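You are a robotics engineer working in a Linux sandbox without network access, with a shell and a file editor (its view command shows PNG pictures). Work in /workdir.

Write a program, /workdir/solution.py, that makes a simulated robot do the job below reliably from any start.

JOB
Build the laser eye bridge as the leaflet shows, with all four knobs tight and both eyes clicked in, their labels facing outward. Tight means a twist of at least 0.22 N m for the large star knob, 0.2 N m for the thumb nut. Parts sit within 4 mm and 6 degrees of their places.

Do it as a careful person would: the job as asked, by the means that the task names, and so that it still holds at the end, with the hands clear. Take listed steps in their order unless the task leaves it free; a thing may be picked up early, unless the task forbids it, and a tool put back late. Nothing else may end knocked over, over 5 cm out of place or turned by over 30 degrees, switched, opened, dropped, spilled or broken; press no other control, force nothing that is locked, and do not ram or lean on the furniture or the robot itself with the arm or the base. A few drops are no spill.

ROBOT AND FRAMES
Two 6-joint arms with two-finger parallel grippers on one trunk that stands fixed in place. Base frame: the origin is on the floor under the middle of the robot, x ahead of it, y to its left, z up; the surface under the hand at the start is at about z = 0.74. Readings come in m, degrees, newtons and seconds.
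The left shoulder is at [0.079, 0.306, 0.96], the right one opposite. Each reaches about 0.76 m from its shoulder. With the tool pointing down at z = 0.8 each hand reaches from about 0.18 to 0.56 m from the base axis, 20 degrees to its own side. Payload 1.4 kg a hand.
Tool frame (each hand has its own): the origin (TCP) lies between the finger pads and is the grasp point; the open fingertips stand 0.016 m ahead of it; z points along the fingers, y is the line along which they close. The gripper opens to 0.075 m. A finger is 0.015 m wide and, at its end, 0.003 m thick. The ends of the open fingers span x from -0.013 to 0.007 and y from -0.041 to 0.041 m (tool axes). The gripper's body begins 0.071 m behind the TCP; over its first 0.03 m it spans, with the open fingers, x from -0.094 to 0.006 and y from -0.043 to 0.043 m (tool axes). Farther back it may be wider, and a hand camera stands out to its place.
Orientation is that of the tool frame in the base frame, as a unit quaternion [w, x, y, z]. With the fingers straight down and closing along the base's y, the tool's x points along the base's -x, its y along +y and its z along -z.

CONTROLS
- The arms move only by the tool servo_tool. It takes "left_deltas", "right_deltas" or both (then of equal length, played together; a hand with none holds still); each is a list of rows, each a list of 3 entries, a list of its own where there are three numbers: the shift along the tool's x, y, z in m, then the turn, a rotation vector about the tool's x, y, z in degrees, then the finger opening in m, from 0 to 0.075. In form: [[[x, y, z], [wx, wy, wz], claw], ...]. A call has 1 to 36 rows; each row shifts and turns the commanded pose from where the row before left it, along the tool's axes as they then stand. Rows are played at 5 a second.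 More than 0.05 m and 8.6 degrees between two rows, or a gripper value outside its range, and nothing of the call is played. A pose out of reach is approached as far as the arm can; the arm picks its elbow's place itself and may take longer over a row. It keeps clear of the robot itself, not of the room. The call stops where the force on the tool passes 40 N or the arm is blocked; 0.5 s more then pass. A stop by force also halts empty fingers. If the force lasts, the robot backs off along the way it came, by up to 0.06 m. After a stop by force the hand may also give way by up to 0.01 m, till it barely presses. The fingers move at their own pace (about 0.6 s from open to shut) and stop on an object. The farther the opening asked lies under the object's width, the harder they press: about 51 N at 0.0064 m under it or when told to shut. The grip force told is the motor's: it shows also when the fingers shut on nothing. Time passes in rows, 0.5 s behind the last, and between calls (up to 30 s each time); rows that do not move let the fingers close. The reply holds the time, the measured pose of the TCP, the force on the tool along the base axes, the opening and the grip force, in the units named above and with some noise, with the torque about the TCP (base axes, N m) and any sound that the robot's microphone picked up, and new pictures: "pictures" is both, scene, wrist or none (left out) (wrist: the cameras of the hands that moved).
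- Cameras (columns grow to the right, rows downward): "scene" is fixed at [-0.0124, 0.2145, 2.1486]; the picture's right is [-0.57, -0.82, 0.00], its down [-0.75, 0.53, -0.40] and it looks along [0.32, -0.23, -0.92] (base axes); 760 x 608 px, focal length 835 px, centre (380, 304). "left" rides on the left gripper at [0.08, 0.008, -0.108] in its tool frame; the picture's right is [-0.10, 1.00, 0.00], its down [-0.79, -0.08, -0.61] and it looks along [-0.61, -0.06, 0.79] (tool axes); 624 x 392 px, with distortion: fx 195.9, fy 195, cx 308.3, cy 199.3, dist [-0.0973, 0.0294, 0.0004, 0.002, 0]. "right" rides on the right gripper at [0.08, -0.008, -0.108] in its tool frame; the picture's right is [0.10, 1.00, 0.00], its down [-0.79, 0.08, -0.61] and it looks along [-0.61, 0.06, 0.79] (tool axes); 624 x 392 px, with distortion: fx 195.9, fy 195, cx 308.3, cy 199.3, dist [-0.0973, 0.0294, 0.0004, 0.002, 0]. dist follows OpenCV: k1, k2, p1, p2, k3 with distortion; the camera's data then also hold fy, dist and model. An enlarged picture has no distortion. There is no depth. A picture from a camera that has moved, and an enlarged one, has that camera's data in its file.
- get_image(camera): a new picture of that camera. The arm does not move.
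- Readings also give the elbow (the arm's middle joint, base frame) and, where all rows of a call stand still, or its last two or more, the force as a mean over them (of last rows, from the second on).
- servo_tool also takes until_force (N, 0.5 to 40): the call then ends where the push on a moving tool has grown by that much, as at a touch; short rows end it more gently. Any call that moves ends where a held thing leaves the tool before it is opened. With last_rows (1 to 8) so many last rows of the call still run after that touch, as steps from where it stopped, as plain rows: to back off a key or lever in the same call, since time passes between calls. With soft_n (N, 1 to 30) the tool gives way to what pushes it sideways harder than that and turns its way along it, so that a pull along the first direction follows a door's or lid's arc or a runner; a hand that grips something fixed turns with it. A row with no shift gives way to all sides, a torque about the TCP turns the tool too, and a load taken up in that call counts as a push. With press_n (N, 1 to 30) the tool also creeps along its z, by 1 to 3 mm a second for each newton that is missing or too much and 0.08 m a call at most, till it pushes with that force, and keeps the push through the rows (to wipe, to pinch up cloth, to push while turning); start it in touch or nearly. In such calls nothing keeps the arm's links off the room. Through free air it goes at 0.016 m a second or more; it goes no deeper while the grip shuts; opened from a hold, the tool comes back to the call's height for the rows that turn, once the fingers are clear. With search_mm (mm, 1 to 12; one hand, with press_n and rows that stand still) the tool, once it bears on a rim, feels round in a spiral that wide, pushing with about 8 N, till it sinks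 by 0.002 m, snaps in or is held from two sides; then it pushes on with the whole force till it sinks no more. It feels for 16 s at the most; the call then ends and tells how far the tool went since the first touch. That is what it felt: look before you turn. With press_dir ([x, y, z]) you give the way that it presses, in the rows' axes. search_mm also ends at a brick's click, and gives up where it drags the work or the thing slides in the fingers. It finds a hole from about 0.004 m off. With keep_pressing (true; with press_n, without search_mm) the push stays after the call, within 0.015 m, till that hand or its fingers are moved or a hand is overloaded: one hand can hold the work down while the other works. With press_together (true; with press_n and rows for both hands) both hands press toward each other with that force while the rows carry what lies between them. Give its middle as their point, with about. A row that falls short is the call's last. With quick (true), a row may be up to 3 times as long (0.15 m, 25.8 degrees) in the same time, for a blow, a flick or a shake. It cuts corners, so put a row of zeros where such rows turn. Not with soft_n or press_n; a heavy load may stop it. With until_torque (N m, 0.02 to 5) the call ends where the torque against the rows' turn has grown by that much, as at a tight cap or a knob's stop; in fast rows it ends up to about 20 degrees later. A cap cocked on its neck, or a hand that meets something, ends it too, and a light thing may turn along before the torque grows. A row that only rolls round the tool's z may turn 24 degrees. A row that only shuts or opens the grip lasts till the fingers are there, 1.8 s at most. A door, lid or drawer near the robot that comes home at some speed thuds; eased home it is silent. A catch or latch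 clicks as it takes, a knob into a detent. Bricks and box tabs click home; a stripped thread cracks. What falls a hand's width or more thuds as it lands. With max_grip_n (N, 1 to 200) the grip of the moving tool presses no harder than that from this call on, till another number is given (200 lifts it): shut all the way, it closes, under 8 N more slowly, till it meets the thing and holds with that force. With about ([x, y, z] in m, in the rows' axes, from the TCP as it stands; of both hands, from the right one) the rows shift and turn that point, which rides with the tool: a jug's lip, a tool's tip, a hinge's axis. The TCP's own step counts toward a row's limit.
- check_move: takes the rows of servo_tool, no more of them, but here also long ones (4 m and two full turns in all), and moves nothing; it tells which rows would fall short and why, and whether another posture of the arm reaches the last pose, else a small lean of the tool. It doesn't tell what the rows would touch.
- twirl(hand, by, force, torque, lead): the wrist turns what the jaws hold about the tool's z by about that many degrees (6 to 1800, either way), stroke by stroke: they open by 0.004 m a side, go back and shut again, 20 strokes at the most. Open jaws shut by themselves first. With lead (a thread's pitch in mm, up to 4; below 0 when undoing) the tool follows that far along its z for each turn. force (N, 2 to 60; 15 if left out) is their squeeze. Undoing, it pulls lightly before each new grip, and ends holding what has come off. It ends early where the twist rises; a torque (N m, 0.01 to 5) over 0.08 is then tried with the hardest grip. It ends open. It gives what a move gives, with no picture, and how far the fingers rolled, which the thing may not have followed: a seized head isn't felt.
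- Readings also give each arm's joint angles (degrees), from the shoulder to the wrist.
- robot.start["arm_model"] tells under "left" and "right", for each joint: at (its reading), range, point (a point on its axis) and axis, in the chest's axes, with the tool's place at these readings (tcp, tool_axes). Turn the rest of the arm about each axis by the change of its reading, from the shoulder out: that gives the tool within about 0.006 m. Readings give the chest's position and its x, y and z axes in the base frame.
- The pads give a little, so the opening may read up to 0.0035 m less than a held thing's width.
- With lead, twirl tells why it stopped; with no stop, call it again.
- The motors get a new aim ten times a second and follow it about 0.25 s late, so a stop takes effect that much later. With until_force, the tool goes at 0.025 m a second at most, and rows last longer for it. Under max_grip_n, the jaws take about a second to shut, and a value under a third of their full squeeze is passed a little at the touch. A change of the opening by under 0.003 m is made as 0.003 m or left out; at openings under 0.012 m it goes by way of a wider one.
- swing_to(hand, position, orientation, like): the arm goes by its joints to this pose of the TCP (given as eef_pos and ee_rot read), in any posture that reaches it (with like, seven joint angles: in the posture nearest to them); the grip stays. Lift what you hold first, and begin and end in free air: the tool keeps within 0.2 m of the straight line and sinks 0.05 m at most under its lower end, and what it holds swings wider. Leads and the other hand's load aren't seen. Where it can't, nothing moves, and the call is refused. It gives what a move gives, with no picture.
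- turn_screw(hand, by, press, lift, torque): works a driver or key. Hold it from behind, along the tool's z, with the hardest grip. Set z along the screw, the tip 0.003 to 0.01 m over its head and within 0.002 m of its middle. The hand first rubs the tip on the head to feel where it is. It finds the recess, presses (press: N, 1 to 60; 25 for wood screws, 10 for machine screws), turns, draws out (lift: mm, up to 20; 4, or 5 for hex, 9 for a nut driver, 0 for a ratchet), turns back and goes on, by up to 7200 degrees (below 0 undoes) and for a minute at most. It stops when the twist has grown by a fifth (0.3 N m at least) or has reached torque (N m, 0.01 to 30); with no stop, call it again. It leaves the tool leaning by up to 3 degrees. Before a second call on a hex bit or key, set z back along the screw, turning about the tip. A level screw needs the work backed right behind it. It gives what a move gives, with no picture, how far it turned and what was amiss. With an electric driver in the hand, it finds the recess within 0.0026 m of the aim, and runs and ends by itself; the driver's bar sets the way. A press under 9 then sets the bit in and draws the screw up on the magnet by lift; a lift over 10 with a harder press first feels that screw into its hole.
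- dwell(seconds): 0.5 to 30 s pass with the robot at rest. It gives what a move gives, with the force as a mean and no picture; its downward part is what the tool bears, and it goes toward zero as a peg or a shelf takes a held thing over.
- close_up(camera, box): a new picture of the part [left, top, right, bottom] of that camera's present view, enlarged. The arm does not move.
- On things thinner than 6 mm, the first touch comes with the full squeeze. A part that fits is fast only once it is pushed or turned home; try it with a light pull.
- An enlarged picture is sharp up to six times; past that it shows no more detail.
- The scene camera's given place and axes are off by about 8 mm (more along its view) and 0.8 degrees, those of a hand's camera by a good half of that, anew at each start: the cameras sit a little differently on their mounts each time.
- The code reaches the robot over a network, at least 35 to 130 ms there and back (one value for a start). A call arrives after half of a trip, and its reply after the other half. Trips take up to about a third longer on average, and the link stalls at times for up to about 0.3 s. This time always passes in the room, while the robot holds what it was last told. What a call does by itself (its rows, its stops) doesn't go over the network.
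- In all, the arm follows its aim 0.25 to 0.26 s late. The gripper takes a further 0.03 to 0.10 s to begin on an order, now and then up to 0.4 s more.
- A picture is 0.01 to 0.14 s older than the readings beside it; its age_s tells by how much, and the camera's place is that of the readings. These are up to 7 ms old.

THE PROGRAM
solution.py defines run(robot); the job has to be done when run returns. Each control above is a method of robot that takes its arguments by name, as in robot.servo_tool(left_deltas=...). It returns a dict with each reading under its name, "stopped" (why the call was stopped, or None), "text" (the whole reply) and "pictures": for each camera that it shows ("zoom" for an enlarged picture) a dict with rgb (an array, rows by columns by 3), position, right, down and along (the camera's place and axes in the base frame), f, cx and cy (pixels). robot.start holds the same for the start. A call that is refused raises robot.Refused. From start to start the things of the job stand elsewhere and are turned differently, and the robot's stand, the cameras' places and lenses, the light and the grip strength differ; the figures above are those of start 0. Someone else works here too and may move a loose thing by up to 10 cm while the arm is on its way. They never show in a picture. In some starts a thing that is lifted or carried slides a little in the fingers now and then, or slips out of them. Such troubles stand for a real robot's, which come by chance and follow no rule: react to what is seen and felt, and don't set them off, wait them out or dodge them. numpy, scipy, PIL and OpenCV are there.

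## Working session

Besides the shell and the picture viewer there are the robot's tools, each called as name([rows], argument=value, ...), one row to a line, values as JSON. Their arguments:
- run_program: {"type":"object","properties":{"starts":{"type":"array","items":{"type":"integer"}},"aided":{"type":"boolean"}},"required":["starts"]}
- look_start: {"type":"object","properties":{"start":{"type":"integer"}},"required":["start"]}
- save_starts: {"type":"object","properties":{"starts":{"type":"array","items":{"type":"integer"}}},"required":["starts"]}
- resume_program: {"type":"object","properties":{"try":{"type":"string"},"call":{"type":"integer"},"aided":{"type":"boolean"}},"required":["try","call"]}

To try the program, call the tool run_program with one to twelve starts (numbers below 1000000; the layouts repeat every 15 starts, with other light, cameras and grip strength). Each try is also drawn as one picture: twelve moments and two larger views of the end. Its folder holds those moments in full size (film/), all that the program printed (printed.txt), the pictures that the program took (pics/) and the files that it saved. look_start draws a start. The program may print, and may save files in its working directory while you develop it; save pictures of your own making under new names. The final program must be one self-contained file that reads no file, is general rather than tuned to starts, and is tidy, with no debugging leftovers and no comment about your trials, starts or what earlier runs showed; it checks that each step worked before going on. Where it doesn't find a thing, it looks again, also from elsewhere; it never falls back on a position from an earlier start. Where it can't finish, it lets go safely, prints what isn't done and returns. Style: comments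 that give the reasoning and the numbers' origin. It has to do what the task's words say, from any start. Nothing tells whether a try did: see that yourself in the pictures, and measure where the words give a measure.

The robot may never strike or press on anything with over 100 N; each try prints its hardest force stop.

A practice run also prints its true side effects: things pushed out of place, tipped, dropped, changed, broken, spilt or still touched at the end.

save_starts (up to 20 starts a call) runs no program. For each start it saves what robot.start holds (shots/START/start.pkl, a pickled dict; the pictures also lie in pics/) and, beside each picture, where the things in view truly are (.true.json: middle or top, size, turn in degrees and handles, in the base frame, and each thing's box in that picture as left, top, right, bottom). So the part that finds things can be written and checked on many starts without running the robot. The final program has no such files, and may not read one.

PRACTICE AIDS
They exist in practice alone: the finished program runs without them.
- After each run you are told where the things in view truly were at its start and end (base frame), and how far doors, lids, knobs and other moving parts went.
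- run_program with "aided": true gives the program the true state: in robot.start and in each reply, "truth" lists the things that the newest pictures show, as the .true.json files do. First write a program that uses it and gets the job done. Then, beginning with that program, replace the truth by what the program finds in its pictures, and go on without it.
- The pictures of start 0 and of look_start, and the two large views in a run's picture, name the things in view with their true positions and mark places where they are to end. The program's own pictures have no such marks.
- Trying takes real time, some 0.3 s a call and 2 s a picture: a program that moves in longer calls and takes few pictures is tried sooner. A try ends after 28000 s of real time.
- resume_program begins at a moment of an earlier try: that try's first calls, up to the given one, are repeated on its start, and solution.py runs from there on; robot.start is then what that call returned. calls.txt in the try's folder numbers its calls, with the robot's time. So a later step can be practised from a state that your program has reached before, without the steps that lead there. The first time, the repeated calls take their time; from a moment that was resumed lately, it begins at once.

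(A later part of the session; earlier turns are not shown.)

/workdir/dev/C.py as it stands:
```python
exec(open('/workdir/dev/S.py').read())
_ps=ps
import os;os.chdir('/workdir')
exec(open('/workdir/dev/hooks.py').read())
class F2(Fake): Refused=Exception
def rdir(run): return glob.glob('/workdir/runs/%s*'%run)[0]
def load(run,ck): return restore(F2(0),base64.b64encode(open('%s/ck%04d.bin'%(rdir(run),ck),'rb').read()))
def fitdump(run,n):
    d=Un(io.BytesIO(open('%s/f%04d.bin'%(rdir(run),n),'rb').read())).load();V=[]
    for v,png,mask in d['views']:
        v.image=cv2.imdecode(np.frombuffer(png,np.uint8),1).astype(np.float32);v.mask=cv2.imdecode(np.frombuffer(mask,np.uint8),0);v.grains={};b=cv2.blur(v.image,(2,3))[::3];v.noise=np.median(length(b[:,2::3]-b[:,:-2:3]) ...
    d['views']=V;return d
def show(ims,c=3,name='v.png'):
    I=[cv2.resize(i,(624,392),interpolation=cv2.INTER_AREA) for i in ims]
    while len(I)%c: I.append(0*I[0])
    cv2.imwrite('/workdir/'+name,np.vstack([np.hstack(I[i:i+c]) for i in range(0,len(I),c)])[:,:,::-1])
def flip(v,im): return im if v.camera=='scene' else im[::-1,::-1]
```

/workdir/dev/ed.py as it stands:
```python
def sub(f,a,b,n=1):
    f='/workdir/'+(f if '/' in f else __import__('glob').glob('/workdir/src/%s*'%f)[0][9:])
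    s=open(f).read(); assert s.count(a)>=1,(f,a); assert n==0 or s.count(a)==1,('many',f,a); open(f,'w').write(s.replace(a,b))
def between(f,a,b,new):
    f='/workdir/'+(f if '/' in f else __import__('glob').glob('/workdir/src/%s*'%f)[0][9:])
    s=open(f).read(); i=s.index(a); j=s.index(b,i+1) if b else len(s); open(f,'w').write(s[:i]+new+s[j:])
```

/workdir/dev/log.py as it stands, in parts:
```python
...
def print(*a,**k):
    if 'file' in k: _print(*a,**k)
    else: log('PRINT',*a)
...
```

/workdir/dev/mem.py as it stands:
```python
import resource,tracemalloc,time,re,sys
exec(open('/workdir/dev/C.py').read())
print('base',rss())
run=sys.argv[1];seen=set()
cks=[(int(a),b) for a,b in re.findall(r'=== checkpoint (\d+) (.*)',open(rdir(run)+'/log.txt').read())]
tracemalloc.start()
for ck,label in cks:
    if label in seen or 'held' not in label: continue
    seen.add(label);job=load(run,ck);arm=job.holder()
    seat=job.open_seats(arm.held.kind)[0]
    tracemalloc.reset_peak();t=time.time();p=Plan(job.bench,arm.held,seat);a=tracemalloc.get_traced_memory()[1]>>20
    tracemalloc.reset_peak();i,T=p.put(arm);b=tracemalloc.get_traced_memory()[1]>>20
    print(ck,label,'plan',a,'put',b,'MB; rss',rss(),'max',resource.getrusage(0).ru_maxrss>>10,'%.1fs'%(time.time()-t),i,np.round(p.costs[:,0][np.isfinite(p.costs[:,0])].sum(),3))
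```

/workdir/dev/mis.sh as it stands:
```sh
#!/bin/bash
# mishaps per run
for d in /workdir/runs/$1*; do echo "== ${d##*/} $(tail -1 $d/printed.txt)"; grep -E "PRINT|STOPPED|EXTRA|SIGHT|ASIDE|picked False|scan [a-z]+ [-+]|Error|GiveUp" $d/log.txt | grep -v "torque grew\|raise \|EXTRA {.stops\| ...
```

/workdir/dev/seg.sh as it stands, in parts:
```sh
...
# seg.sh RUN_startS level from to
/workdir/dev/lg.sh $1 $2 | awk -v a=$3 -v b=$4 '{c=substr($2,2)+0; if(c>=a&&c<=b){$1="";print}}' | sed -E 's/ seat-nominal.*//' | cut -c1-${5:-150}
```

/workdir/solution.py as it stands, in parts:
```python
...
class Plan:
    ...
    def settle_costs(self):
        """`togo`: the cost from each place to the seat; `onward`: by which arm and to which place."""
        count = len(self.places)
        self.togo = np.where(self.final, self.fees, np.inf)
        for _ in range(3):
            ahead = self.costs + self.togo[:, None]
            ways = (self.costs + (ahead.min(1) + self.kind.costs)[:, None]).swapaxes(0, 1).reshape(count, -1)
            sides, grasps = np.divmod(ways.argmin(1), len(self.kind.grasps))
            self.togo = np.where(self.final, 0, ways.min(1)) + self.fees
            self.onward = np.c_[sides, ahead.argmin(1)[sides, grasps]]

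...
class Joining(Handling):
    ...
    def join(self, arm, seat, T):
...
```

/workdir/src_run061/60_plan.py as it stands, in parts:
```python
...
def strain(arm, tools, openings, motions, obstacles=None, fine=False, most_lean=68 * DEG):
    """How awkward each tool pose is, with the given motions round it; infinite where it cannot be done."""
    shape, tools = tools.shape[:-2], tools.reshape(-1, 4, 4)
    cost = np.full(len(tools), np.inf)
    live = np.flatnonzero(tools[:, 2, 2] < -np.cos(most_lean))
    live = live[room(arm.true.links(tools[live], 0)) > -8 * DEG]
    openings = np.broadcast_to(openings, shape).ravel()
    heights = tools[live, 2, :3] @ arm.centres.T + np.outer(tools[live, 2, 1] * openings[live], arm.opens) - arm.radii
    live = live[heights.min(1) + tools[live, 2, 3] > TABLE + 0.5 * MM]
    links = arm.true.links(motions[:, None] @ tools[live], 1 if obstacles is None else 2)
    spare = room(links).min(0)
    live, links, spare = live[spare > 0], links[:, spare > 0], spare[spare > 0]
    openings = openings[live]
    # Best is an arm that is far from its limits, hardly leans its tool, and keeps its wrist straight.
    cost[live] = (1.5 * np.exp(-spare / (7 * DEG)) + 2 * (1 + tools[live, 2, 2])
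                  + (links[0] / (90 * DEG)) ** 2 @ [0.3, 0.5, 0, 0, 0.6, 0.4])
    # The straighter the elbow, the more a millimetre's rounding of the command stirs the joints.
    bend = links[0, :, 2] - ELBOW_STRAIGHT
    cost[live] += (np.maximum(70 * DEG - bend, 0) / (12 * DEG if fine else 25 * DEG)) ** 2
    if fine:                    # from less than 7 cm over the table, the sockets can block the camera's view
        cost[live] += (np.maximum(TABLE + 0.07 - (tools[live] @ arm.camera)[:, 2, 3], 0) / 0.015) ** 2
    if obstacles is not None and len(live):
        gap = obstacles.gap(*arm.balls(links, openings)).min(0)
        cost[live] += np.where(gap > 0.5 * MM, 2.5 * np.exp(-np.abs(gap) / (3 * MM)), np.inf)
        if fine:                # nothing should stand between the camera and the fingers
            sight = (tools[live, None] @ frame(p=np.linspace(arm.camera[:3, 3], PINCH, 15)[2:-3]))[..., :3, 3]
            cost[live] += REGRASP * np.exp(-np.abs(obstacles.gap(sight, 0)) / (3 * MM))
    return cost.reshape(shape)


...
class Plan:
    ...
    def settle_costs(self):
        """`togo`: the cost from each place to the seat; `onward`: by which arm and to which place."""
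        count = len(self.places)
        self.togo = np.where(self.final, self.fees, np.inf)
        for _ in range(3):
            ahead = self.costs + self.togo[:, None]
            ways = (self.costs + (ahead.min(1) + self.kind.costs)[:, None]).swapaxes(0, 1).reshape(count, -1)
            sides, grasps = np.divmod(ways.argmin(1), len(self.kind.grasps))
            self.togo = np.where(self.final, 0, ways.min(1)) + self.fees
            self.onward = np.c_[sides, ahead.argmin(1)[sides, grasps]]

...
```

```bash
cd /workdir; dev/mis.sh 063 110; for s in 129 132 133; do grep -h -B1 "MEM" runs/063_start$s/log.txt | grep MEM | tail -3 | tr -s ' ' | tr '\n' ';'; echo; done; grep -n -A14 "^class Thing" src/*.py | cut -d- -f3-; awk '/checkpoint [0-9]+ hanger held/{p=1} p&&/measure|feel|gauge/{print} /gauge hanger/{exit}' runs/063_start133/log.txt | sed -E 's/ seat-nominal.*//; s/ +/ /g' | cut -c1-120
```

```text
== 063_start129 done 14
c111 scan scene -hanger [ 588. -346. 759.]
c113 SIGHT reflector strip True [16.18 -7.18 -1.26 | -0.08 0.18 -0.73] pic 2
c121 SIGHT reflector strip True [6.15 -2.30 1.30 | -0.06 -0.05 0.18] pic 5
c812 scan right +hanger [ 588. -346. 759.] up[-0. 0. 1.]
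c881 SIGHT thumb nut True [2.33 7.14 -0.47 | -0.51 0.14 0.81] pic 394
c1352 EXTRA {'heard': 'snap'} x2
== 063_start132 done 14
c1153 EXTRA {'heard': 'snap'} x2
== 063_start133 done 14
c125 SIGHT post True [4.71 -3.83 1.60 | -0.24 -0.22 -0.00] pic 38
c319 SIGHT star knob False [0.00 0.00 0.00 | 0.00 0.00 0.00] pic 0
c324 scan scene +star knob [323. 50. 757.] up[-0. -0. 1.]
c1251 EXTRA {'heard': 'snap'} x2
[4 c5 4s] MEM peak 177 now 151;[10 c9 8s] MEM peak 207 now 174;[2268 c1289 2494s] MEM peak 399 now 163;
[4 c5 3s] MEM peak 177 now 137;[9 c9 7s] MEM peak 205 now 170;[1866 c1085 2103s] MEM peak 399 now 168;
[4 c5 4s] MEM peak 177 now 137;[10 c9 8s] MEM peak 194 now 132;[2042 c1157 2216s] MEM peak 396 now 156;
src/50_bench.py:17:class Thing:
    """A thing and its pose. It is `loose` while it is a part that is not built in yet, `sure` once no
    flip of that pose is in question, and `proven` once a close look has shown it clearly."""

    def __init__(self, kind, T, built=False):
        self.kind, self.T = kind, T
        self.loose, self.sure, self.proven = kind in PARTS and not built, not kind.markings, False

    @property
    def middle(self):
        return place(self.T, self.kind.middle)

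    def obstacles(self):
        rows = self.kind.obstacles(self.T, 0 if self.kind in PARTS or self.kind is BASE else 3 * MM)
        if self.kind is BAR and not self.loose:         # a curtain under it: a hand there could not rise
[1131 c655 1241s] measure: part-home [-8.28 1.75 26.29 | 0.17 0.11 -0.14] depth 12.5
[1135 c660 1247s] measure: part-home [-0.53 0.29 15.37 | 0.47 -0.69 0.39] depth 12.5
[1140 c664 1254s] measure: part-home [-0.54 -1.24 6.93 | -0.02 0.23 0.49] depth 12.5
[1146 c671 1264s] gauge hanger 0.4 [2.11 0.14 0.67 | -0.01 -0.62 -0.68]
```

```bash
cd /workdir && cat > /tmp/e.py <<'E'
exec(open('/workdir/dev/ed.py').read())
sub('60','''    cost = np.full(len(tools), np.inf)
''','''    cost = np.full(len(tools), np.inf, np.float32)
''')
sub('60','''        self.togo = np.where(self.final, self.fees, np.inf)
''','''        fees = np.float32(self.fees)            # an eye has millions of pairs of place and grasp
        self.togo = np.where(self.final, fees, np.inf)
''')
sub('60','''ways.min(1)) + self.fees''','''ways.min(1)) + fees''')
E
python /tmp/e.py; timeout 550 python dev/mem.py 056_start117; python - <<'E'
import glob,cv2,numpy as np,os
print(np.__version__)
F=sorted(glob.glob('/workdir/keep133/*_zoom.png'),key=lambda f:int(os.path.basename(f).split('_')[0]))
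N=[int(os.path.basename(f).split('_')[0]) for f in F];print([n for n in N if 660<n<735 or 1205<n<1275])
E
```

```text
base 103
89 reflector strip held plan 33 put 52 MB; rss 122 max 149 1.5s 8 1302.144
192 post held plan 52 put 15 MB; rss 122 max 149 0.3s 0 4107.595
267 spacer held plan 57 put 19 MB; rss 128 max 151 0.5s 0 1353.348
331 cross bar held plan 47 put 15 MB; rss 128 max 151 0.2s 0 3355.43
465 star knob held plan 50 put 21 MB; rss 138 max 157 0.3s 0 272.283
830 hanger held plan 49 put 41 MB; rss 135 max 157 1.9s 61 157.208
940 thumb nut held plan 53 put 21 MB; rss 136 max 157 0.3s 0 206.098
1280 laser eye held plan 47 put 192 MB; rss 156 max 299 6.4s 120 206.414
2.3.5
[662, 665, 668, 670, 678, 682, 684, 686, 689, 691, 693, 694, 699, 700, 703, 704, 706, 707, 712, 713, 718, 719, 727, 728, 730, 731, 1207, 1209, 1212, 1214, 1216, 1217, 1220, 1221, 1224, 1225, 1233, 1234, 1236, 1237, 1239, 1240, 1243, 1244, 1252, 1253, 1255, 1256, 1260, 1261, 1264, 1265, 1273, 1274]
```

```bash
cd /workdir && grep -n "self.costs\b" src/30_things.py; python - <<'E'
import glob,cv2,numpy as np,os
I=[]
for n in (689,693,694,699,700,713):
    im=cv2.resize(cv2.imread('/workdir/keep133/%d_zoom.png'%n)[::-1,::-1],(468,294),interpolation=cv2.INTER_AREA);im=(255*(im/255)**.65).astype(np.uint8);cv2.putText(im,str(n),(2,14),0,.5,(0,255,255));I.append(im)
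cv2.imwrite('/workdir/v.png',np.vstack([np.hstack(I[i:i+3]) for i in (0,3)]))
E
```

```text
177:            self.grasps, self.widths, self.costs = self.all_grasps(grips)
```

View /workdir/v.png

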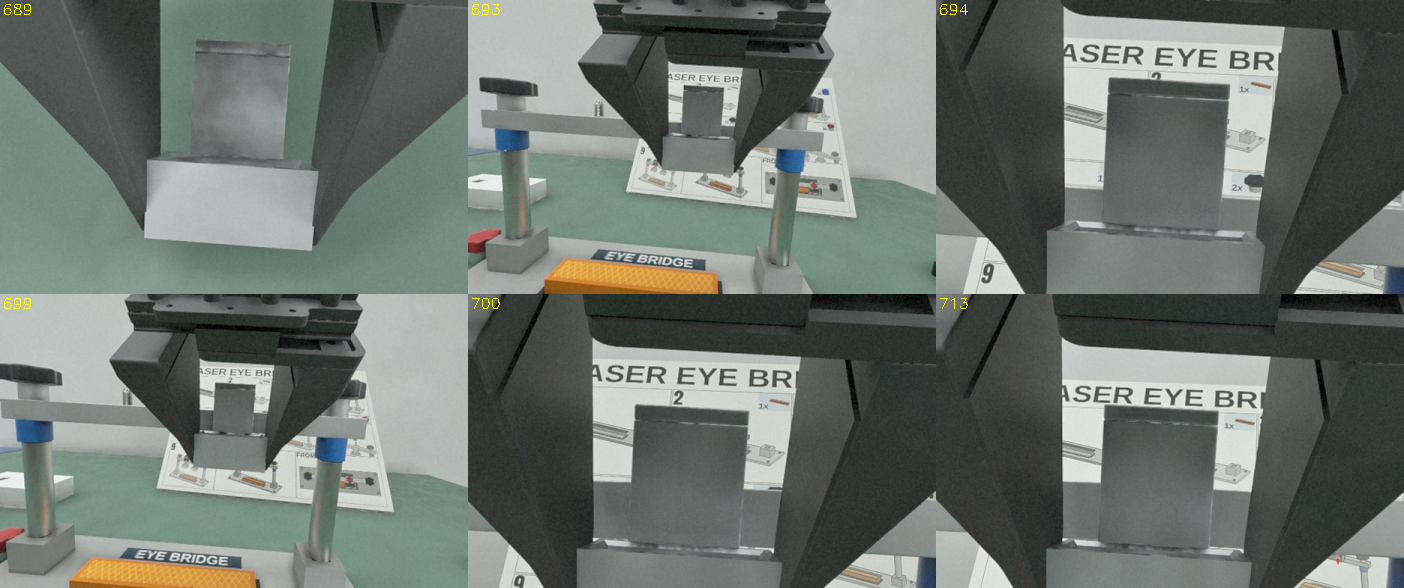

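```bash
cd /workdir && cat > /tmp/e.py <<'E'
exec(open('/workdir/dev/ed.py').read())
sub('60','''        fees = np.float32(self.fees)            # an eye has millions of pairs of place and grasp
''','''        fees, grips = np.float32(self.fees), np.float32(self.kind.costs)        # there can be millions of ways
''')
sub('60','''(ahead.min(1) + self.kind.costs)''','''(ahead.min(1) + grips)''')
E
python /tmp/e.py; timeout 550 python dev/mem.py 056_start117 | tail -3; python dev/build.py && python -c "import solution" && cp -r src src_run064 && cp solution.py clean_run064.py; rm -rf keep129 keep133
```

```text
830 hanger held plan 49 put 37 MB; rss 148 max 156 1.8s 61 157.208
940 thumb nut held plan 53 put 21 MB; rss 142 max 163 0.3s 0 206.098
1280 laser eye held plan 47 put 121 MB; rss 156 max 227 6.1s 120 206.414
unused []
2926 lines
```

run_program(starts=[141,142,143,144,145,146,147,148,149,150,151,152])

```text
start 141: the program ran to its end; ended at 1956 s after 1175 calls; force stops 0; side effects: none; picture: runs/064_start141/film.png
truly, at the start (base frame, m): cross bar middle [0.619, -0.233, 0.754], turned -87.0 degrees; bridge post middle [0.63, 0.27, 0.823], turned -90.0 degrees; height spacer middle [0.408, -0.043, 0.749], turned 44.0 degrees; sensor hanger middle [0.756, -0.32, 0.769], turned -125.0 degrees; bridge post middle [0.63, 0.21, 0.823], turned -90.0 degrees; height spacer middle [0.672, 0.084, 0.749], turned 17.0 degrees; sensor hanger middle [0.362, -0.464, 0.769], turned -42.0 degrees; reflector strip middle [0.675, -0.447, 0.748], turned -81.0 degrees; large star knob middle [0.436, 0.423, 0.753], turned 68.0 degrees; thumb nut middle [0.283, 0.147, 0.753], turned 177.0 degrees; laser eye middle [0.47, -0.495, 0.748],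 turned 70.0 degrees; large star knob middle [0.597, 0.076, 0.753], turned 16.0 degrees; thumb nut middle [0.551, 0.28, 0.753], turned -154.0 degrees; laser eye middle [0.545, -0.31, 0.748], turned -12.0 degrees
truly, at the end (base frame, m): cross bar middle [0.505, -0.051, 0.893], turned -90.0 degrees; bridge post middle [0.505, -0.175, 0.827], turned -91.0 degrees; height spacer middle [0.505, -0.175, 0.87], turned 19.0 degrees; sensor hanger middle [0.495, -0.005, 0.87], turned -90.0 degrees; bridge post middle [0.505, 0.075, 0.827], turned -91.0 degrees; height spacer middle [0.505, 0.074, 0.87], turned 10.0 degrees; sensor hanger middle [0.493, -0.097, 0.87], turned -90.0 degrees; reflector strip middle [0.483, -0.05, 0.756], turned 90.0 degrees; large star knob middle [0.505, -0.175, 0.908], turned -70.0 degrees; thumb nut middle [0.505, -0.096, 0.912], turned 112.0 degrees; laser eye middle [0.47, -0.495, 0.748], turned 70.0 degrees; large star knob middle [0.505, 0.075, 0.908], turned 43.0 degrees; thumb nut middle [0.505, -0.006, 0.92], turned 117.0 degrees; laser eye middle [0.545, -0.31, 0.748], turned -12.0 degrees
Step not done, as the thumb nut does not sit in its place; trying again.
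Step not done, as the right hand did not get there (it fell short of its aim); trying again.
Step not done, as the right hand did not get there (it fell short of its aim); trying again.
Stopped, as the thumb nut is nowhere to be seen. Not in place and fast: thumb nut, laser eye, laser eye.

start 142: the program ran to its end; ended at 2405 s after 1396 calls; force stops 0; side effects: none; picture: runs/064_start142/film.png
truly, at the start (base frame, m): cross bar middle [0.626, -0.08, 0.754], turned 75.0 degrees; bridge post middle [0.63, 0.27, 0.823], turned -90.0 degrees; height spacer middle [0.552, 0.299, 0.749], turned -128.0 degrees; sensor hanger middle [0.442, -0.122, 0.769], turned -86.0 degrees; bridge post middle [0.63, 0.21, 0.823], turned -90.0 degrees; height spacer middle [0.343, 0.282, 0.749], turned -56.0 degrees; sensor hanger middle [0.602, -0.322, 0.769], turned -30.0 degrees; reflector strip middle [0.338, -0.34, 0.748], turned 55.0 degrees; large star knob middle [0.419, 0.047, 0.753], turned 86.0 degrees; thumb nut middle [0.627, 0.343, 0.753], turned -20.0 degrees; laser eye middle [0.371, -0.228, 0.748], turned 122.0 degrees; large star knob middle [0.421, 0.218, 0.753], turned 2.0 degrees; thumb nut middle [0.476, 0.34, 0.753], turned 88.0 degrees; laser eye middle [0.534, -0.424, 0.748], turned 47.0 degrees
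truly, at the end (base frame, m): cross bar middle [0.505, -0.05, 0.893], turned 90.0 degrees; bridge post middle [0.505, -0.175, 0.827], turned -91.0 degrees; height spacer middle [0.504, 0.075, 0.87], turned -159.0 degrees; sensor hanger middle [0.494, -0.095, 0.87], turned -90.0 degrees; bridge post middle [0.505, 0.075, 0.827], turned -91.0 degrees; height spacer middle [0.505, -0.176, 0.87], turned -72.0 degrees; sensor hanger middle [0.494, -0.005, 0.87], turned -90.0 degrees; reflector strip middle [0.483, -0.05, 0.756], turned -90.0 degrees; large star knob middle [0.505, -0.175, 0.908], turned 103.0 degrees; thumb nut middle [0.505, -0.095, 0.912], turned 16.0 degrees; laser eye middle [0.482, -0.095, 0.87], turned -89.0 degrees; large star knob middle [0.505, 0.075, 0.908], turned 59.0 degrees; thumb nut middle [0.505, -0.005, 0.912], turned -2.0 degrees; laser eye middle [0.482, -0.005, 0.87], turned -90.0 degrees
The bridge is built: all four knobs are tight and both eyes are clicked in.

start 143: the program ran to its end; ended at 2298 s after 1349 calls; force stops 0; side effects: none; picture: runs/064_start143/film.png
truly, at the start (base frame, m): cross bar middle [0.345, 0.086, 0.754], turned -84.0 degrees; bridge post middle [0.63, 0.42, 0.823], turned -90.0 degrees; height spacer middle [0.564, 0.223, 0.749], turned 147.0 degrees; sensor hanger middle [0.489, -0.425, 0.769], turned -51.0 degrees; bridge post middle [0.63, 0.36, 0.823], turned -90.0 degrees; height spacer middle [0.679, 0.275, 0.749], turned 72.0 degrees; sensor hanger middle [0.455, -0.103, 0.769], turned -22.0 degrees; reflector strip middle [0.443, -0.286, 0.748], turned 69.0 degrees; large star knob middle [0.426, 0.11, 0.753], turned -17.0 degrees; thumb nut middle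 [0.525, 0.43, 0.753], turned -111.0 degrees; laser eye middle [0.762, -0.323, 0.748], turned -75.0 degrees; large star knob middle [0.579, 0.173, 0.753], turned 83.0 degrees; thumb nut middle [0.741, 0.272, 0.753], turned 42.0 degrees; laser eye middle [0.556, -0.092, 0.748], turned -113.0 degrees
truly, at the end (base frame, m): cross bar middle [0.506, 0.1, 0.893], turned -90.0 degrees; bridge post middle [0.505, 0.225, 0.827], turned -90.0 degrees; height spacer middle [0.505, 0.225, 0.87], turned 156.0 degrees; sensor hanger middle [0.494, 0.145, 0.87], turned -90.0 degrees; bridge post middle [0.505, -0.025, 0.827], turned 179.0 degrees; height spacer middle [0.505, -0.024, 0.87], turned 25.0 degrees; sensor hanger middle [0.494, 0.054, 0.87], turned -90.0 degrees; reflector strip middle [0.483, 0.1, 0.756], turned 90.0 degrees; large star knob middle [0.505, -0.025, 0.908], turned -9.0 degrees; thumb nut middle [0.506, 0.055, 0.912], turned 177.0 degrees; laser eye middle [0.483, 0.145, 0.87], turned -90.0 degrees; large star knob middle [0.505, 0.225, 0.908], turned 146.0 degrees; thumb nut middle [0.506, 0.145, 0.912], turned 6.0 degrees; laser eye middle [0.483, 0.054, 0.87], turned -90.0 degrees
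Step not done, as the right hand did not get there (it fell short of its aim); trying again.
The bridge is built: all four knobs are tight and both eyes are clicked in.

start 144: the program ran to its end; ended at 2362 s after 1389 calls; force stops 0; side effects: none; picture: runs/064_start144/film.png
truly, at the start (base frame, m): cross bar middle [0.662, -0.242, 0.754], turned 3.0 degrees; bridge post middle [0.63, 0.42, 0.823], turned -90.0 degrees; height spacer middle [0.599, 0.532, 0.749], turned 154.0 degrees; sensor hanger middle [0.422, -0.265, 0.769], turned -178.0 degrees; bridge post middle [0.63, 0.36, 0.823], turned -90.0 degrees; height spacer middle [0.251, 0.452, 0.749], turned 88.0 degrees; sensor hanger middle [0.585, -0.342, 0.769], turned 93.0 degrees; reflector strip middle [0.405, -0.138, 0.748], turned 153.0 degrees; large star knob middle [0.594, 0.244, 0.753], turned 141.0 degrees; thumb nut middle [0.382, 0.141, 0.753], turned 107.0 degrees; laser eye middle [0.562, -0.103, 0.748], turned -9.0 degrees; large star knob middle [0.566, 0.144, 0.753], turned -147.0 degrees; thumb nut middle [0.442, 0.299, 0.753], turned -46.0 degrees; laser eye middle [0.405, 0.016, 0.748], turned -127.0 degrees
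truly, at the end (base frame, m): cross bar middle [0.505, 0.099, 0.893], turned 90.0 degrees; bridge post middle [0.505, 0.225, 0.827], turned -91.0 degrees; height spacer middle [0.505, -0.026, 0.87], turned 125.0 degrees; sensor hanger middle [0.494, 0.055, 0.87], turned -90.0 degrees; bridge post middle [0.505, -0.025, 0.827], turned 179.0 degrees; height spacer middle [0.505, 0.225, 0.87], turned -86.0 degrees; sensor hanger middle [0.494, 0.145, 0.87], turned -90.0 degrees; reflector strip middle [0.483, 0.1, 0.756], turned 90.0 degrees; large star knob middle [0.505, 0.225, 0.908], turned 140.0 degrees; thumb nut middle [0.505, 0.144, 0.912], turned -162.0 degrees; laser eye middle [0.482, 0.145, 0.87], turned -90.0 degrees; large star knob middle [0.505, -0.025, 0.908], turned 164.0 degrees; thumb nut middle [0.505, 0.054, 0.912], turned -5.0 degrees; laser eye middle [0.482, 0.055, 0.87], turned -90.0 degrees
The bridge is built: all four knobs are tight and both eyes are clicked in.

start 145: the program ran to its end; ended at 2404 s after 1470 calls; force stops 0; side effects: none; picture: runs/064_start145/film.png
truly, at the start (base frame, m): cross bar middle [0.698, -0.297, 0.754], turned -106.0 degrees; bridge post middle [0.63, 0.42, 0.823], turned -90.0 degrees; height spacer middle [0.545, 0.503, 0.749], turned -38.0 degrees; sensor hanger middle [0.416, 0.013, 0.769], turned 172.0 degrees; bridge post middle [0.63, 0.36, 0.823], turned -90.0 degrees; height spacer middle [0.597, 0.114, 0.749], turned 66.0 degrees; sensor hanger middle [0.477, -0.179, 0.769], turned -65.0 degrees; reflector strip middle [0.559, -0.338, 0.748], turned 56.0 degrees; large star knob middle [0.474, 0.361, 0.753], turned -66.0 degrees; thumb nut middle [0.357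, 0.172, 0.753], turned -75.0 degrees; laser eye middle [0.38, -0.106, 0.748], turned -136.0 degrees; large star knob middle [0.66, 0.498, 0.753], turned 24.0 degrees; thumb nut middle [0.595, 0.215, 0.753], turned -179.0 degrees; laser eye middle [0.227, -0.124, 0.748], turned -179.0 degrees
truly, at the end (base frame, m): cross bar middle [0.505, 0.099, 0.893], turned -90.0 degrees; bridge post middle [0.505, 0.225, 0.827], turned -91.0 degrees; height spacer middle [0.505, -0.024, 0.87], turned -107.0 degrees; sensor hanger middle [0.493, 0.145, 0.87], turned -90.0 degrees; bridge post middle [0.505, -0.025, 0.827], turned 179.0 degrees; height spacer middle [0.504, 0.225, 0.87], turned 84.0 degrees; sensor hanger middle [0.494, 0.055, 0.87], turned -90.0 degrees; reflector strip middle [0.482, 0.1, 0.756], turned 90.0 degrees; large star knob middle [0.505, -0.025, 0.908], turned -72.0 degrees; thumb nut middle [0.505, 0.054, 0.912], turned -114.0 degrees; laser eye middle [0.482, 0.145, 0.87], turned -90.0 degrees; large star knob middle [0.505, 0.225, 0.908], turned 0.0 degrees; thumb nut middle [0.505, 0.144, 0.912], turned -174.0 degrees; laser eye middle [0.483, 0.055, 0.87], turned -90.0 degrees
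The bridge is built: all four knobs are tight and both eyes are clicked in.

start 146: the program ran to its end; ended at 2543 s after 1491 calls; force stops 0; side effects: none; picture: runs/064_start146/film.png
truly, at the start (base frame, m): cross bar middle [0.662, -0.182, 0.754], turned -81.0 degrees; bridge post middle [0.63, 0.27, 0.823], turned -90.0 degrees; height spacer middle [0.562, 0.029, 0.749], turned 51.0 degrees; sensor hanger middle [0.571, -0.185, 0.769], turned 23.0 degrees; bridge post middle [0.63, 0.21, 0.823], turned -90.0 degrees; height spacer middle [0.418, 0.07, 0.749], turned -70.0 degrees; sensor hanger middle [0.517, -0.393, 0.769], turned 111.0 degrees; reflector strip middle [0.406, -0.328, 0.748], turned -33.0 degrees; large star knob middle [0.598, 0.103, 0.753], turned -12.0 degrees; thumb nut middle [0.459, 0.302, 0.753], turned 159.0 degrees; laser eye middle [0.406, -0.083, 0.748], turned -105.0 degrees; large star knob middle [0.66, 0.107, 0.753], turned 33.0 degrees; thumb nut middle [0.351, 0.088, 0.753], turned -41.0 degrees; laser eye middle [0.54, -0.278, 0.748], turned 123.0 degrees
truly, at the end (base frame, m): cross bar middle [0.505, -0.05, 0.893], turned -90.0 degrees; bridge post middle [0.505, -0.175, 0.827], turned -91.0 degrees; height spacer middle [0.505, 0.075, 0.87], turned 65.0 degrees; sensor hanger middle [0.493, -0.005, 0.87], turned -90.0 degrees; bridge post middle [0.505, 0.075, 0.827], turned -91.0 degrees; height spacer middle [0.505, -0.175, 0.87], turned -64.0 degrees; sensor hanger middle [0.494, -0.095, 0.87], turned -90.0 degrees; reflector strip middle [0.483, -0.05, 0.756], turned 90.0 degrees; large star knob middle [0.505, -0.175, 0.908], turned 178.0 degrees; thumb nut middle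 [0.505, -0.005, 0.912], turned 174.0 degrees; laser eye middle [0.482, -0.095, 0.87], turned -90.0 degrees; large star knob middle [0.505, 0.075, 0.908], turned 12.0 degrees; thumb nut middle [0.505, -0.095, 0.912], turned -68.0 degrees; laser eye middle [0.482, -0.005, 0.87], turned -90.0 degrees
Step not done, as the hanger has slid in the fingers; trying again.
The bridge is built: all four knobs are tight and both eyes are clicked in.

start 147: the program ran to its end; ended at 2295 s after 1287 calls; force stops 0; side effects: none; picture: runs/064_start147/film.png
truly, at the start (base frame, m): cross bar middle [0.651, -0.1, 0.754], turned -88.0 degrees; bridge post middle [0.63, 0.42, 0.823], turned -90.0 degrees; height spacer middle [0.485, 0.391, 0.749], turned -124.0 degrees; sensor hanger middle [0.478, -0.082, 0.769], turned -64.0 degrees; bridge post middle [0.63, 0.36, 0.823], turned -90.0 degrees; height spacer middle [0.461, 0.556, 0.749], turned 80.0 degrees; sensor hanger middle [0.38, -0.042, 0.769], turned 68.0 degrees; reflector strip middle [0.428, -0.408, 0.748], turned -2.0 degrees; large star knob middle [0.422, 0.172, 0.753], turned 52.0 degrees; thumb nut middle [0.346, 0.298, 0.753], turned 131.0 degrees; laser eye middle [0.378, 0.049, 0.748], turned -42.0 degrees; large star knob middle [0.559, 0.234, 0.753], turned -39.0 degrees; thumb nut middle [0.639, 0.227, 0.753], turned -53.0 degrees; laser eye middle [0.605, 0.133, 0.748], turned -82.0 degrees
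truly, at the end (base frame, m): cross bar middle [0.505, 0.1, 0.893], turned -90.0 degrees; bridge post middle [0.505, 0.225, 0.827], turned -92.0 degrees; height spacer middle [0.505, 0.225, 0.87], turned -139.0 degrees; sensor hanger middle [0.493, 0.145, 0.87], turned -90.0 degrees; bridge post middle [0.505, -0.025, 0.827], turned 179.0 degrees; height spacer middle [0.505, -0.026, 0.87], turned -12.0 degrees; sensor hanger middle [0.493, 0.055, 0.87], turned -90.0 degrees; reflector strip middle [0.483, 0.1, 0.756], turned -90.0 degrees; large star knob middle [0.505, -0.025, 0.908], turned 54.0 degrees; thumb nut middle [0.505, 0.145, 0.912], turned -161.0 degrees; laser eye middle [0.482, 0.055, 0.87], turned -90.0 degrees; large star knob middle [0.505, 0.225, 0.908], turned -50.0 degrees; thumb nut middle [0.505, 0.055, 0.912], turned -71.0 degrees; laser eye middle [0.482, 0.145, 0.87], turned -90.0 degrees
The bridge is built: all four knobs are tight and both eyes are clicked in.

start 148: the program ran to its end; ended at 2255 s after 1276 calls; force stops 0; side effects: none; picture: runs/064_start148/film.png
truly, at the start (base frame, m): cross bar middle [0.634, -0.228, 0.754], turned -89.0 degrees; bridge post middle [0.63, 0.32, 0.823], turned -90.0 degrees; height spacer middle [0.601, 0.162, 0.749], turned -167.0 degrees; sensor hanger middle [0.497, -0.222, 0.769], turned 19.0 degrees; bridge post middle [0.63, 0.26, 0.823], turned -90.0 degrees; height spacer middle [0.433, 0.337, 0.749], turned -29.0 degrees; sensor hanger middle [0.261, -0.061, 0.769], turned 78.0 degrees; reflector strip middle [0.625, -0.472, 0.748], turned -82.0 degrees; large star knob middle [0.395, 0.028, 0.753], turned -26.0 degrees; thumb nut middle [0.512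, 0.171, 0.753], turned -177.0 degrees; laser eye middle [0.536, -0.344, 0.748], turned 106.0 degrees; large star knob middle [0.597, 0.036, 0.753], turned 136.0 degrees; thumb nut middle [0.36, 0.122, 0.753], turned 29.0 degrees; laser eye middle [0.346, -0.286, 0.748], turned -85.0 degrees
truly, at the end (base frame, m): cross bar middle [0.505, -0.001, 0.893], turned -90.0 degrees; bridge post middle [0.505, -0.125, 0.827], turned -91.0 degrees; height spacer middle [0.505, -0.125, 0.87], turned 175.0 degrees; sensor hanger middle [0.494, -0.045, 0.87], turned -90.0 degrees; bridge post middle [0.505, 0.125, 0.827], turned -91.0 degrees; height spacer middle [0.504, 0.125, 0.87], turned 11.0 degrees; sensor hanger middle [0.493, 0.045, 0.87], turned -90.0 degrees; reflector strip middle [0.483, 0.0, 0.756], turned 90.0 degrees; large star knob middle [0.505, -0.125, 0.908], turned -70.0 degrees; thumb nut middle [0.505, 0.044, 0.912], turned -124.0 degrees; laser eye middle [0.482, 0.045, 0.87], turned -90.0 degrees; large star knob middle [0.505, 0.125, 0.908], turned 171.0 degrees; thumb nut middle [0.505, -0.046, 0.912], turned 6.0 degrees; laser eye middle [0.482, -0.045, 0.87], turned -90.0 degrees
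The bridge is built: all four knobs are tight and both eyes are clicked in.

start 149: the program ran to its end; ended at 2424 s after 1444 calls; force stops 0; side effects: none; picture: runs/064_start149/film.png
truly, at the start (base frame, m): cross bar middle [0.66, -0.146, 0.754], turned 75.0 degrees; bridge post middle [0.63, 0.22, 0.823], turned -90.0 degrees; height spacer middle [0.379, -0.112, 0.749], turned 121.0 degrees; sensor hanger middle [0.411, -0.263, 0.769], turned -25.0 degrees; bridge post middle [0.63, 0.16, 0.823], turned -90.0 degrees; height spacer middle [0.586, 0.073, 0.749], turned 58.0 degrees; sensor hanger middle [0.396, -0.353, 0.769], turned -38.0 degrees; reflector strip middle [0.709, -0.538, 0.748], turned -50.0 degrees; large star knob middle [0.355, 0.193, 0.753], turned -133.0 degrees; thumb nut middle [0.563, -0.03, 0.753], turned -134.0 degrees; laser eye middle [0.371, -0.174, 0.748], turned -95.0 degrees; large star knob middle [0.285, -0.041, 0.753], turned 89.0 degrees; thumb nut middle [0.561, 0.27, 0.753], turned 133.0 degrees; laser eye middle [0.455, -0.554, 0.748], turned 95.0 degrees
truly, at the end (base frame, m): cross bar middle [0.506, -0.1, 0.893], turned 90.0 degrees; bridge post middle [0.505, -0.225, 0.827], turned -91.0 degrees; height spacer middle [0.506, -0.226, 0.87], turned 58.0 degrees; sensor hanger middle [0.494, -0.056, 0.87], turned -90.0 degrees; bridge post middle [0.505, 0.025, 0.827], turned -91.0 degrees; height spacer middle [0.504, 0.025, 0.87], turned 53.0 degrees; sensor hanger middle [0.494, -0.145, 0.87], turned -90.0 degrees; reflector strip middle [0.483, -0.1, 0.756], turned 90.0 degrees; large star knob middle [0.505, 0.025, 0.908], turned -74.0 degrees; thumb nut middle [0.506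, -0.145, 0.912], turned -127.0 degrees; laser eye middle [0.483, -0.145, 0.87], turned -90.0 degrees; large star knob middle [0.505, -0.225, 0.908], turned -15.0 degrees; thumb nut middle [0.506, -0.055, 0.912], turned 114.0 degrees; laser eye middle [0.483, -0.056, 0.87], turned -90.0 degrees
Step not done, as the post has slid in the fingers; trying again.
Step not done, as the hanger does not sit in its place; trying again.
Step not done, as the right hand did not get there (stopped in row 18 (right hand): the held thing left the tool; the commanded pose is now the measured one); trying again.
Step not done, as the left hand did not get there (stopped in row 6 (left hand): the held thing left the tool; the commanded pose is now the measured one); trying again.
Step not done, as the left hand did not get there (stopped in row 14 (left hand): the held thing left the tool; the commanded pose is now the measured one); trying again.
The bridge is built: all four knobs are tight and both eyes are clicked in.

start 150: the program ran to its end; ended at 2288 s after 1347 calls; force stops 0; side effects: none; picture: runs/064_start150/film.png
truly, at the start (base frame, m): cross bar middle [0.665, -0.28, 0.754], turned -100.0 degrees; bridge post middle [0.63, 0.22, 0.823], turned -90.0 degrees; height spacer middle [0.45, 0.337, 0.749], turned -55.0 degrees; sensor hanger middle [0.31, -0.345, 0.769], turned -74.0 degrees; bridge post middle [0.63, 0.16, 0.823], turned -90.0 degrees; height spacer middle [0.31, 0.256, 0.749], turned -21.0 degrees; sensor hanger middle [0.319, -0.466, 0.769], turned -38.0 degrees; reflector strip middle [0.45, -0.437, 0.748], turned -104.0 degrees; large star knob middle [0.672, 0.023, 0.753], turned 63.0 degrees; thumb nut middle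 [0.553, 0.244, 0.753], turned -95.0 degrees; laser eye middle [0.558, -0.557, 0.748], turned -10.0 degrees; large star knob middle [0.461, 0.251, 0.753], turned 108.0 degrees; thumb nut middle [0.309, 0.096, 0.753], turned -121.0 degrees; laser eye middle [0.414, -0.272, 0.748], turned -101.0 degrees
truly, at the end (base frame, m): cross bar middle [0.504, -0.101, 0.893], turned -90.0 degrees; bridge post middle [0.505, -0.225, 0.827], turned -91.0 degrees; height spacer middle [0.504, 0.025, 0.87], turned -112.0 degrees; sensor hanger middle [0.493, -0.055, 0.87], turned -90.0 degrees; bridge post middle [0.505, 0.025, 0.827], turned -91.0 degrees; height spacer middle [0.506, -0.225, 0.87], turned -77.0 degrees; sensor hanger middle [0.493, -0.146, 0.87], turned -90.0 degrees; reflector strip middle [0.482, -0.1, 0.756], turned -90.0 degrees; large star knob middle [0.505, 0.025, 0.908], turned 33.0 degrees; thumb nut middle [0.504, -0.056, 0.912], turned -141.0 degrees; laser eye middle [0.481, -0.055, 0.87], turned -90.0 degrees; large star knob middle [0.505, -0.225, 0.908], turned 61.0 degrees; thumb nut middle [0.504, -0.146, 0.912], turned 164.0 degrees; laser eye middle [0.481, -0.146, 0.87], turned -90.0 degrees
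Step not done, as the star knob has slid in the fingers; trying again.
The bridge is built: all four knobs are tight and both eyes are clicked in.

start 151: the program ran to its end; ended at 2404 s after 1341 calls; force stops 0; side effects: none; picture: runs/064_start151/film.png
truly, at the start (base frame, m): cross bar middle [0.523, -0.354, 0.754], turned -1.0 degrees; bridge post middle [0.63, 0.32, 0.823], turned -90.0 degrees; height spacer middle [0.587, 0.391, 0.749], turned -44.0 degrees; sensor hanger middle [0.442, -0.227, 0.769], turned -179.0 degrees; bridge post middle [0.63, 0.26, 0.823], turned -90.0 degrees; height spacer middle [0.734, 0.27, 0.749], turned 52.0 degrees; sensor hanger middle [0.353, -0.022, 0.769], turned 118.0 degrees; reflector strip middle [0.713, -0.452, 0.748], turned -174.0 degrees; large star knob middle [0.425, -0.02, 0.753], turned -99.0 degrees; thumb nut middle [0.434, 0.263, 0.753], turned -108.0 degrees; laser eye middle [0.36, -0.243, 0.748], turned 156.0 degrees; large star knob middle [0.349, 0.432, 0.753], turned -78.0 degrees; thumb nut middle [0.581, 0.16, 0.753], turned -92.0 degrees; laser eye middle [0.598, -0.122, 0.748], turned 33.0 degrees
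truly, at the end (base frame, m): cross bar middle [0.506, -0.001, 0.893], turned 90.0 degrees; bridge post middle [0.505, -0.125, 0.827], turned -91.0 degrees; height spacer middle [0.506, -0.125, 0.87], turned -94.0 degrees; sensor hanger middle [0.494, 0.045, 0.87], turned -90.0 degrees; bridge post middle [0.505, 0.125, 0.827], turned -91.0 degrees; height spacer middle [0.505, 0.125, 0.87], turned 8.0 degrees; sensor hanger middle [0.494, -0.045, 0.87], turned -90.0 degrees; reflector strip middle [0.483, 0.0, 0.756], turned -90.0 degrees; large star knob middle [0.505, -0.125, 0.908], turned -73.0 degrees; thumb nut middle [0.506, 0.044, 0.912], turned -54.0 degrees; laser eye middle [0.483, -0.045, 0.87], turned -90.0 degrees; large star knob middle [0.505, 0.125, 0.908], turned -65.0 degrees; thumb nut middle [0.506, -0.046, 0.912], turned -66.0 degrees; laser eye middle [0.483, 0.045, 0.87], turned -90.0 degrees
The bridge is built: all four knobs are tight and both eyes are clicked in.

start 152: the program ran to its end; ended at 2299 s after 1347 calls; force stops 0; side effects: none; picture: runs/064_start152/film.png
truly, at the start (base frame, m): cross bar middle [0.675, -0.198, 0.754], turned 86.0 degrees; bridge post middle [0.63, 0.32, 0.823], turned -90.0 degrees; height spacer middle [0.357, 0.082, 0.749], turned -174.0 degrees; sensor hanger middle [0.536, -0.247, 0.769], turned -32.0 degrees; bridge post middle [0.63, 0.26, 0.823], turned -90.0 degrees; height spacer middle [0.604, 0.416, 0.749], turned 30.0 degrees; sensor hanger middle [0.564, -0.13, 0.769], turned 123.0 degrees; reflector strip middle [0.389, -0.473, 0.748], turned 136.0 degrees; large star knob middle [0.486, 0.276, 0.753], turned -149.0 degrees; thumb nut middle [0.432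, 0.082, 0.753], turned 0.0 degrees; laser eye middle [0.237, -0.171, 0.748], turned 25.0 degrees; large star knob middle [0.535, 0.358, 0.753], turned -169.0 degrees; thumb nut middle [0.562, 0.231, 0.753], turned 74.0 degrees; laser eye middle [0.356, -0.147, 0.748], turned 157.0 degrees
truly, at the end (base frame, m): cross bar middle [0.505, 0.0, 0.893], turned 90.0 degrees; bridge post middle [0.505, -0.125, 0.827], turned -91.0 degrees; height spacer middle [0.506, -0.125, 0.87], turned 149.0 degrees; sensor hanger middle [0.494, -0.044, 0.87], turned -90.0 degrees; bridge post middle [0.505, 0.125, 0.827], turned -91.0 degrees; height spacer middle [0.504, 0.125, 0.87], turned 1.0 degrees; sensor hanger middle [0.493, 0.045, 0.87], turned -90.0 degrees; reflector strip middle [0.482, 0.0, 0.756], turned -90.0 degrees; large star knob middle [0.505, 0.125, 0.908], turned 116.0 degrees; thumb nut middle [0.505, 0.045, 0.912], turned 4.0 degrees; laser eye middle [0.482, -0.044, 0.87], turned -89.0 degrees; large star knob middle [0.505, -0.125, 0.908], turned 130.0 degrees; thumb nut middle [0.505, -0.045, 0.912], turned 57.0 degrees; laser eye middle [0.482, 0.045, 0.87], turned -90.0 degrees
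The bridge is built: all four knobs are tight and both eyes are clicked in.
```

```bash
cd /workdir; cmp solution.py clean_run064.py && echo "solution.py is the clean build"
ls runs/064_start141/pics | wc -l; awk '$1>=1085{printf "%s:%s ", $1, substr($4,1,5)}' runs/064_start141/calls.txt; echo; python - <<'E'
import glob,os
F=sorted(glob.glob('/workdir/runs/064_start141/pics/*.png'),key=lambda f:int(os.path.basename(f).split('_')[0]))
print(*[os.path.basename(f)[:6] for f in F[-75:]])
os.system('mkdir -p /workdir/keep141; cp '+' '.join(f[:-4]+'.*' for f in F[-120:])+' /workdir/keep141/')
E
```

```text
solution.py is the clean build
690
1085:servo 1086:servo 1087:servo 1088:servo 1089:dwell 1090:get_i 1091:close 1092:servo 1093:get_i 1094:close 1095:servo 1096:servo 1097:get_i 1098:servo 1099:servo 1100:servo 1101:get_i 1102:servo 1103:servo 1104:get_i 1105:servo 1106:servo 1107:get_i 1108:servo 1109:get_i 1110:servo 1111:servo 1112:get_i 1113:servo 1114:servo 1115:get_i 1116:servo 1117:servo 1118:get_i 1119:servo 1120:servo 1121:get_i 1122:close 1123:servo 1124:servo 1125:get_i 1126:close 1127:servo 1128:servo 1129:get_i 1130:close 1131:servo 1132:servo 1133:get_i 1134:servo 1135:servo 1136:get_i 1137:close 1138:servo 1139:servo 1140:get_i 1141:servo 1142:get_i 1143:close 1144:servo 1145:get_i 1146:servo 1147:get_i 1148:servo 1149:get_i 1150:servo 1151:get_i 1152:servo 1153:get_i 1154:close 1155:servo 1156:get_i 1157:servo 1158:servo 1159:get_i 1160:servo 1161:get_i 1162:close 1163:servo 1164:get_i 1165:servo 1166:get_i 1167:servo 1168:get_i 1169:close 1170:close 1171:servo 1172:get_i 1173:close 1174:dwell 1175:servo 
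926_zo 927_zo 936_zo 937_zo 940_zo 941_zo 947_zo 948_zo 952_zo 953_zo 1061_z 1062_z 1065_s 1069_z 1072_z 1074_z 1077_z 1079_z 1081_z 1082_z 1085_z 1086_z 1092_z 1093_z 1102_z 1103_z 1106_z 1107_z 1113_z 1114_z 1118_s 1122_z 1125_z 1128_z 1140_s 1141_z 1143_s 1144_z 1147_l 1151_r 1154_l 1157_r 1159_r 1162_l 1165_r 1168_l 1171_r 1172_z 1175_l 1176_z 1179_r 1180_z 1184_l 1187_r 1188_z 1191_l 1193_s 1194_z 1196_l 1198_l 1200_l 1202_l 1204_l 1205_z 1207_l 1210_r 1212_r 1213_z 1215_r 1217_r 1219_r 1220_z 1221_z 1223_r 1224_z
```

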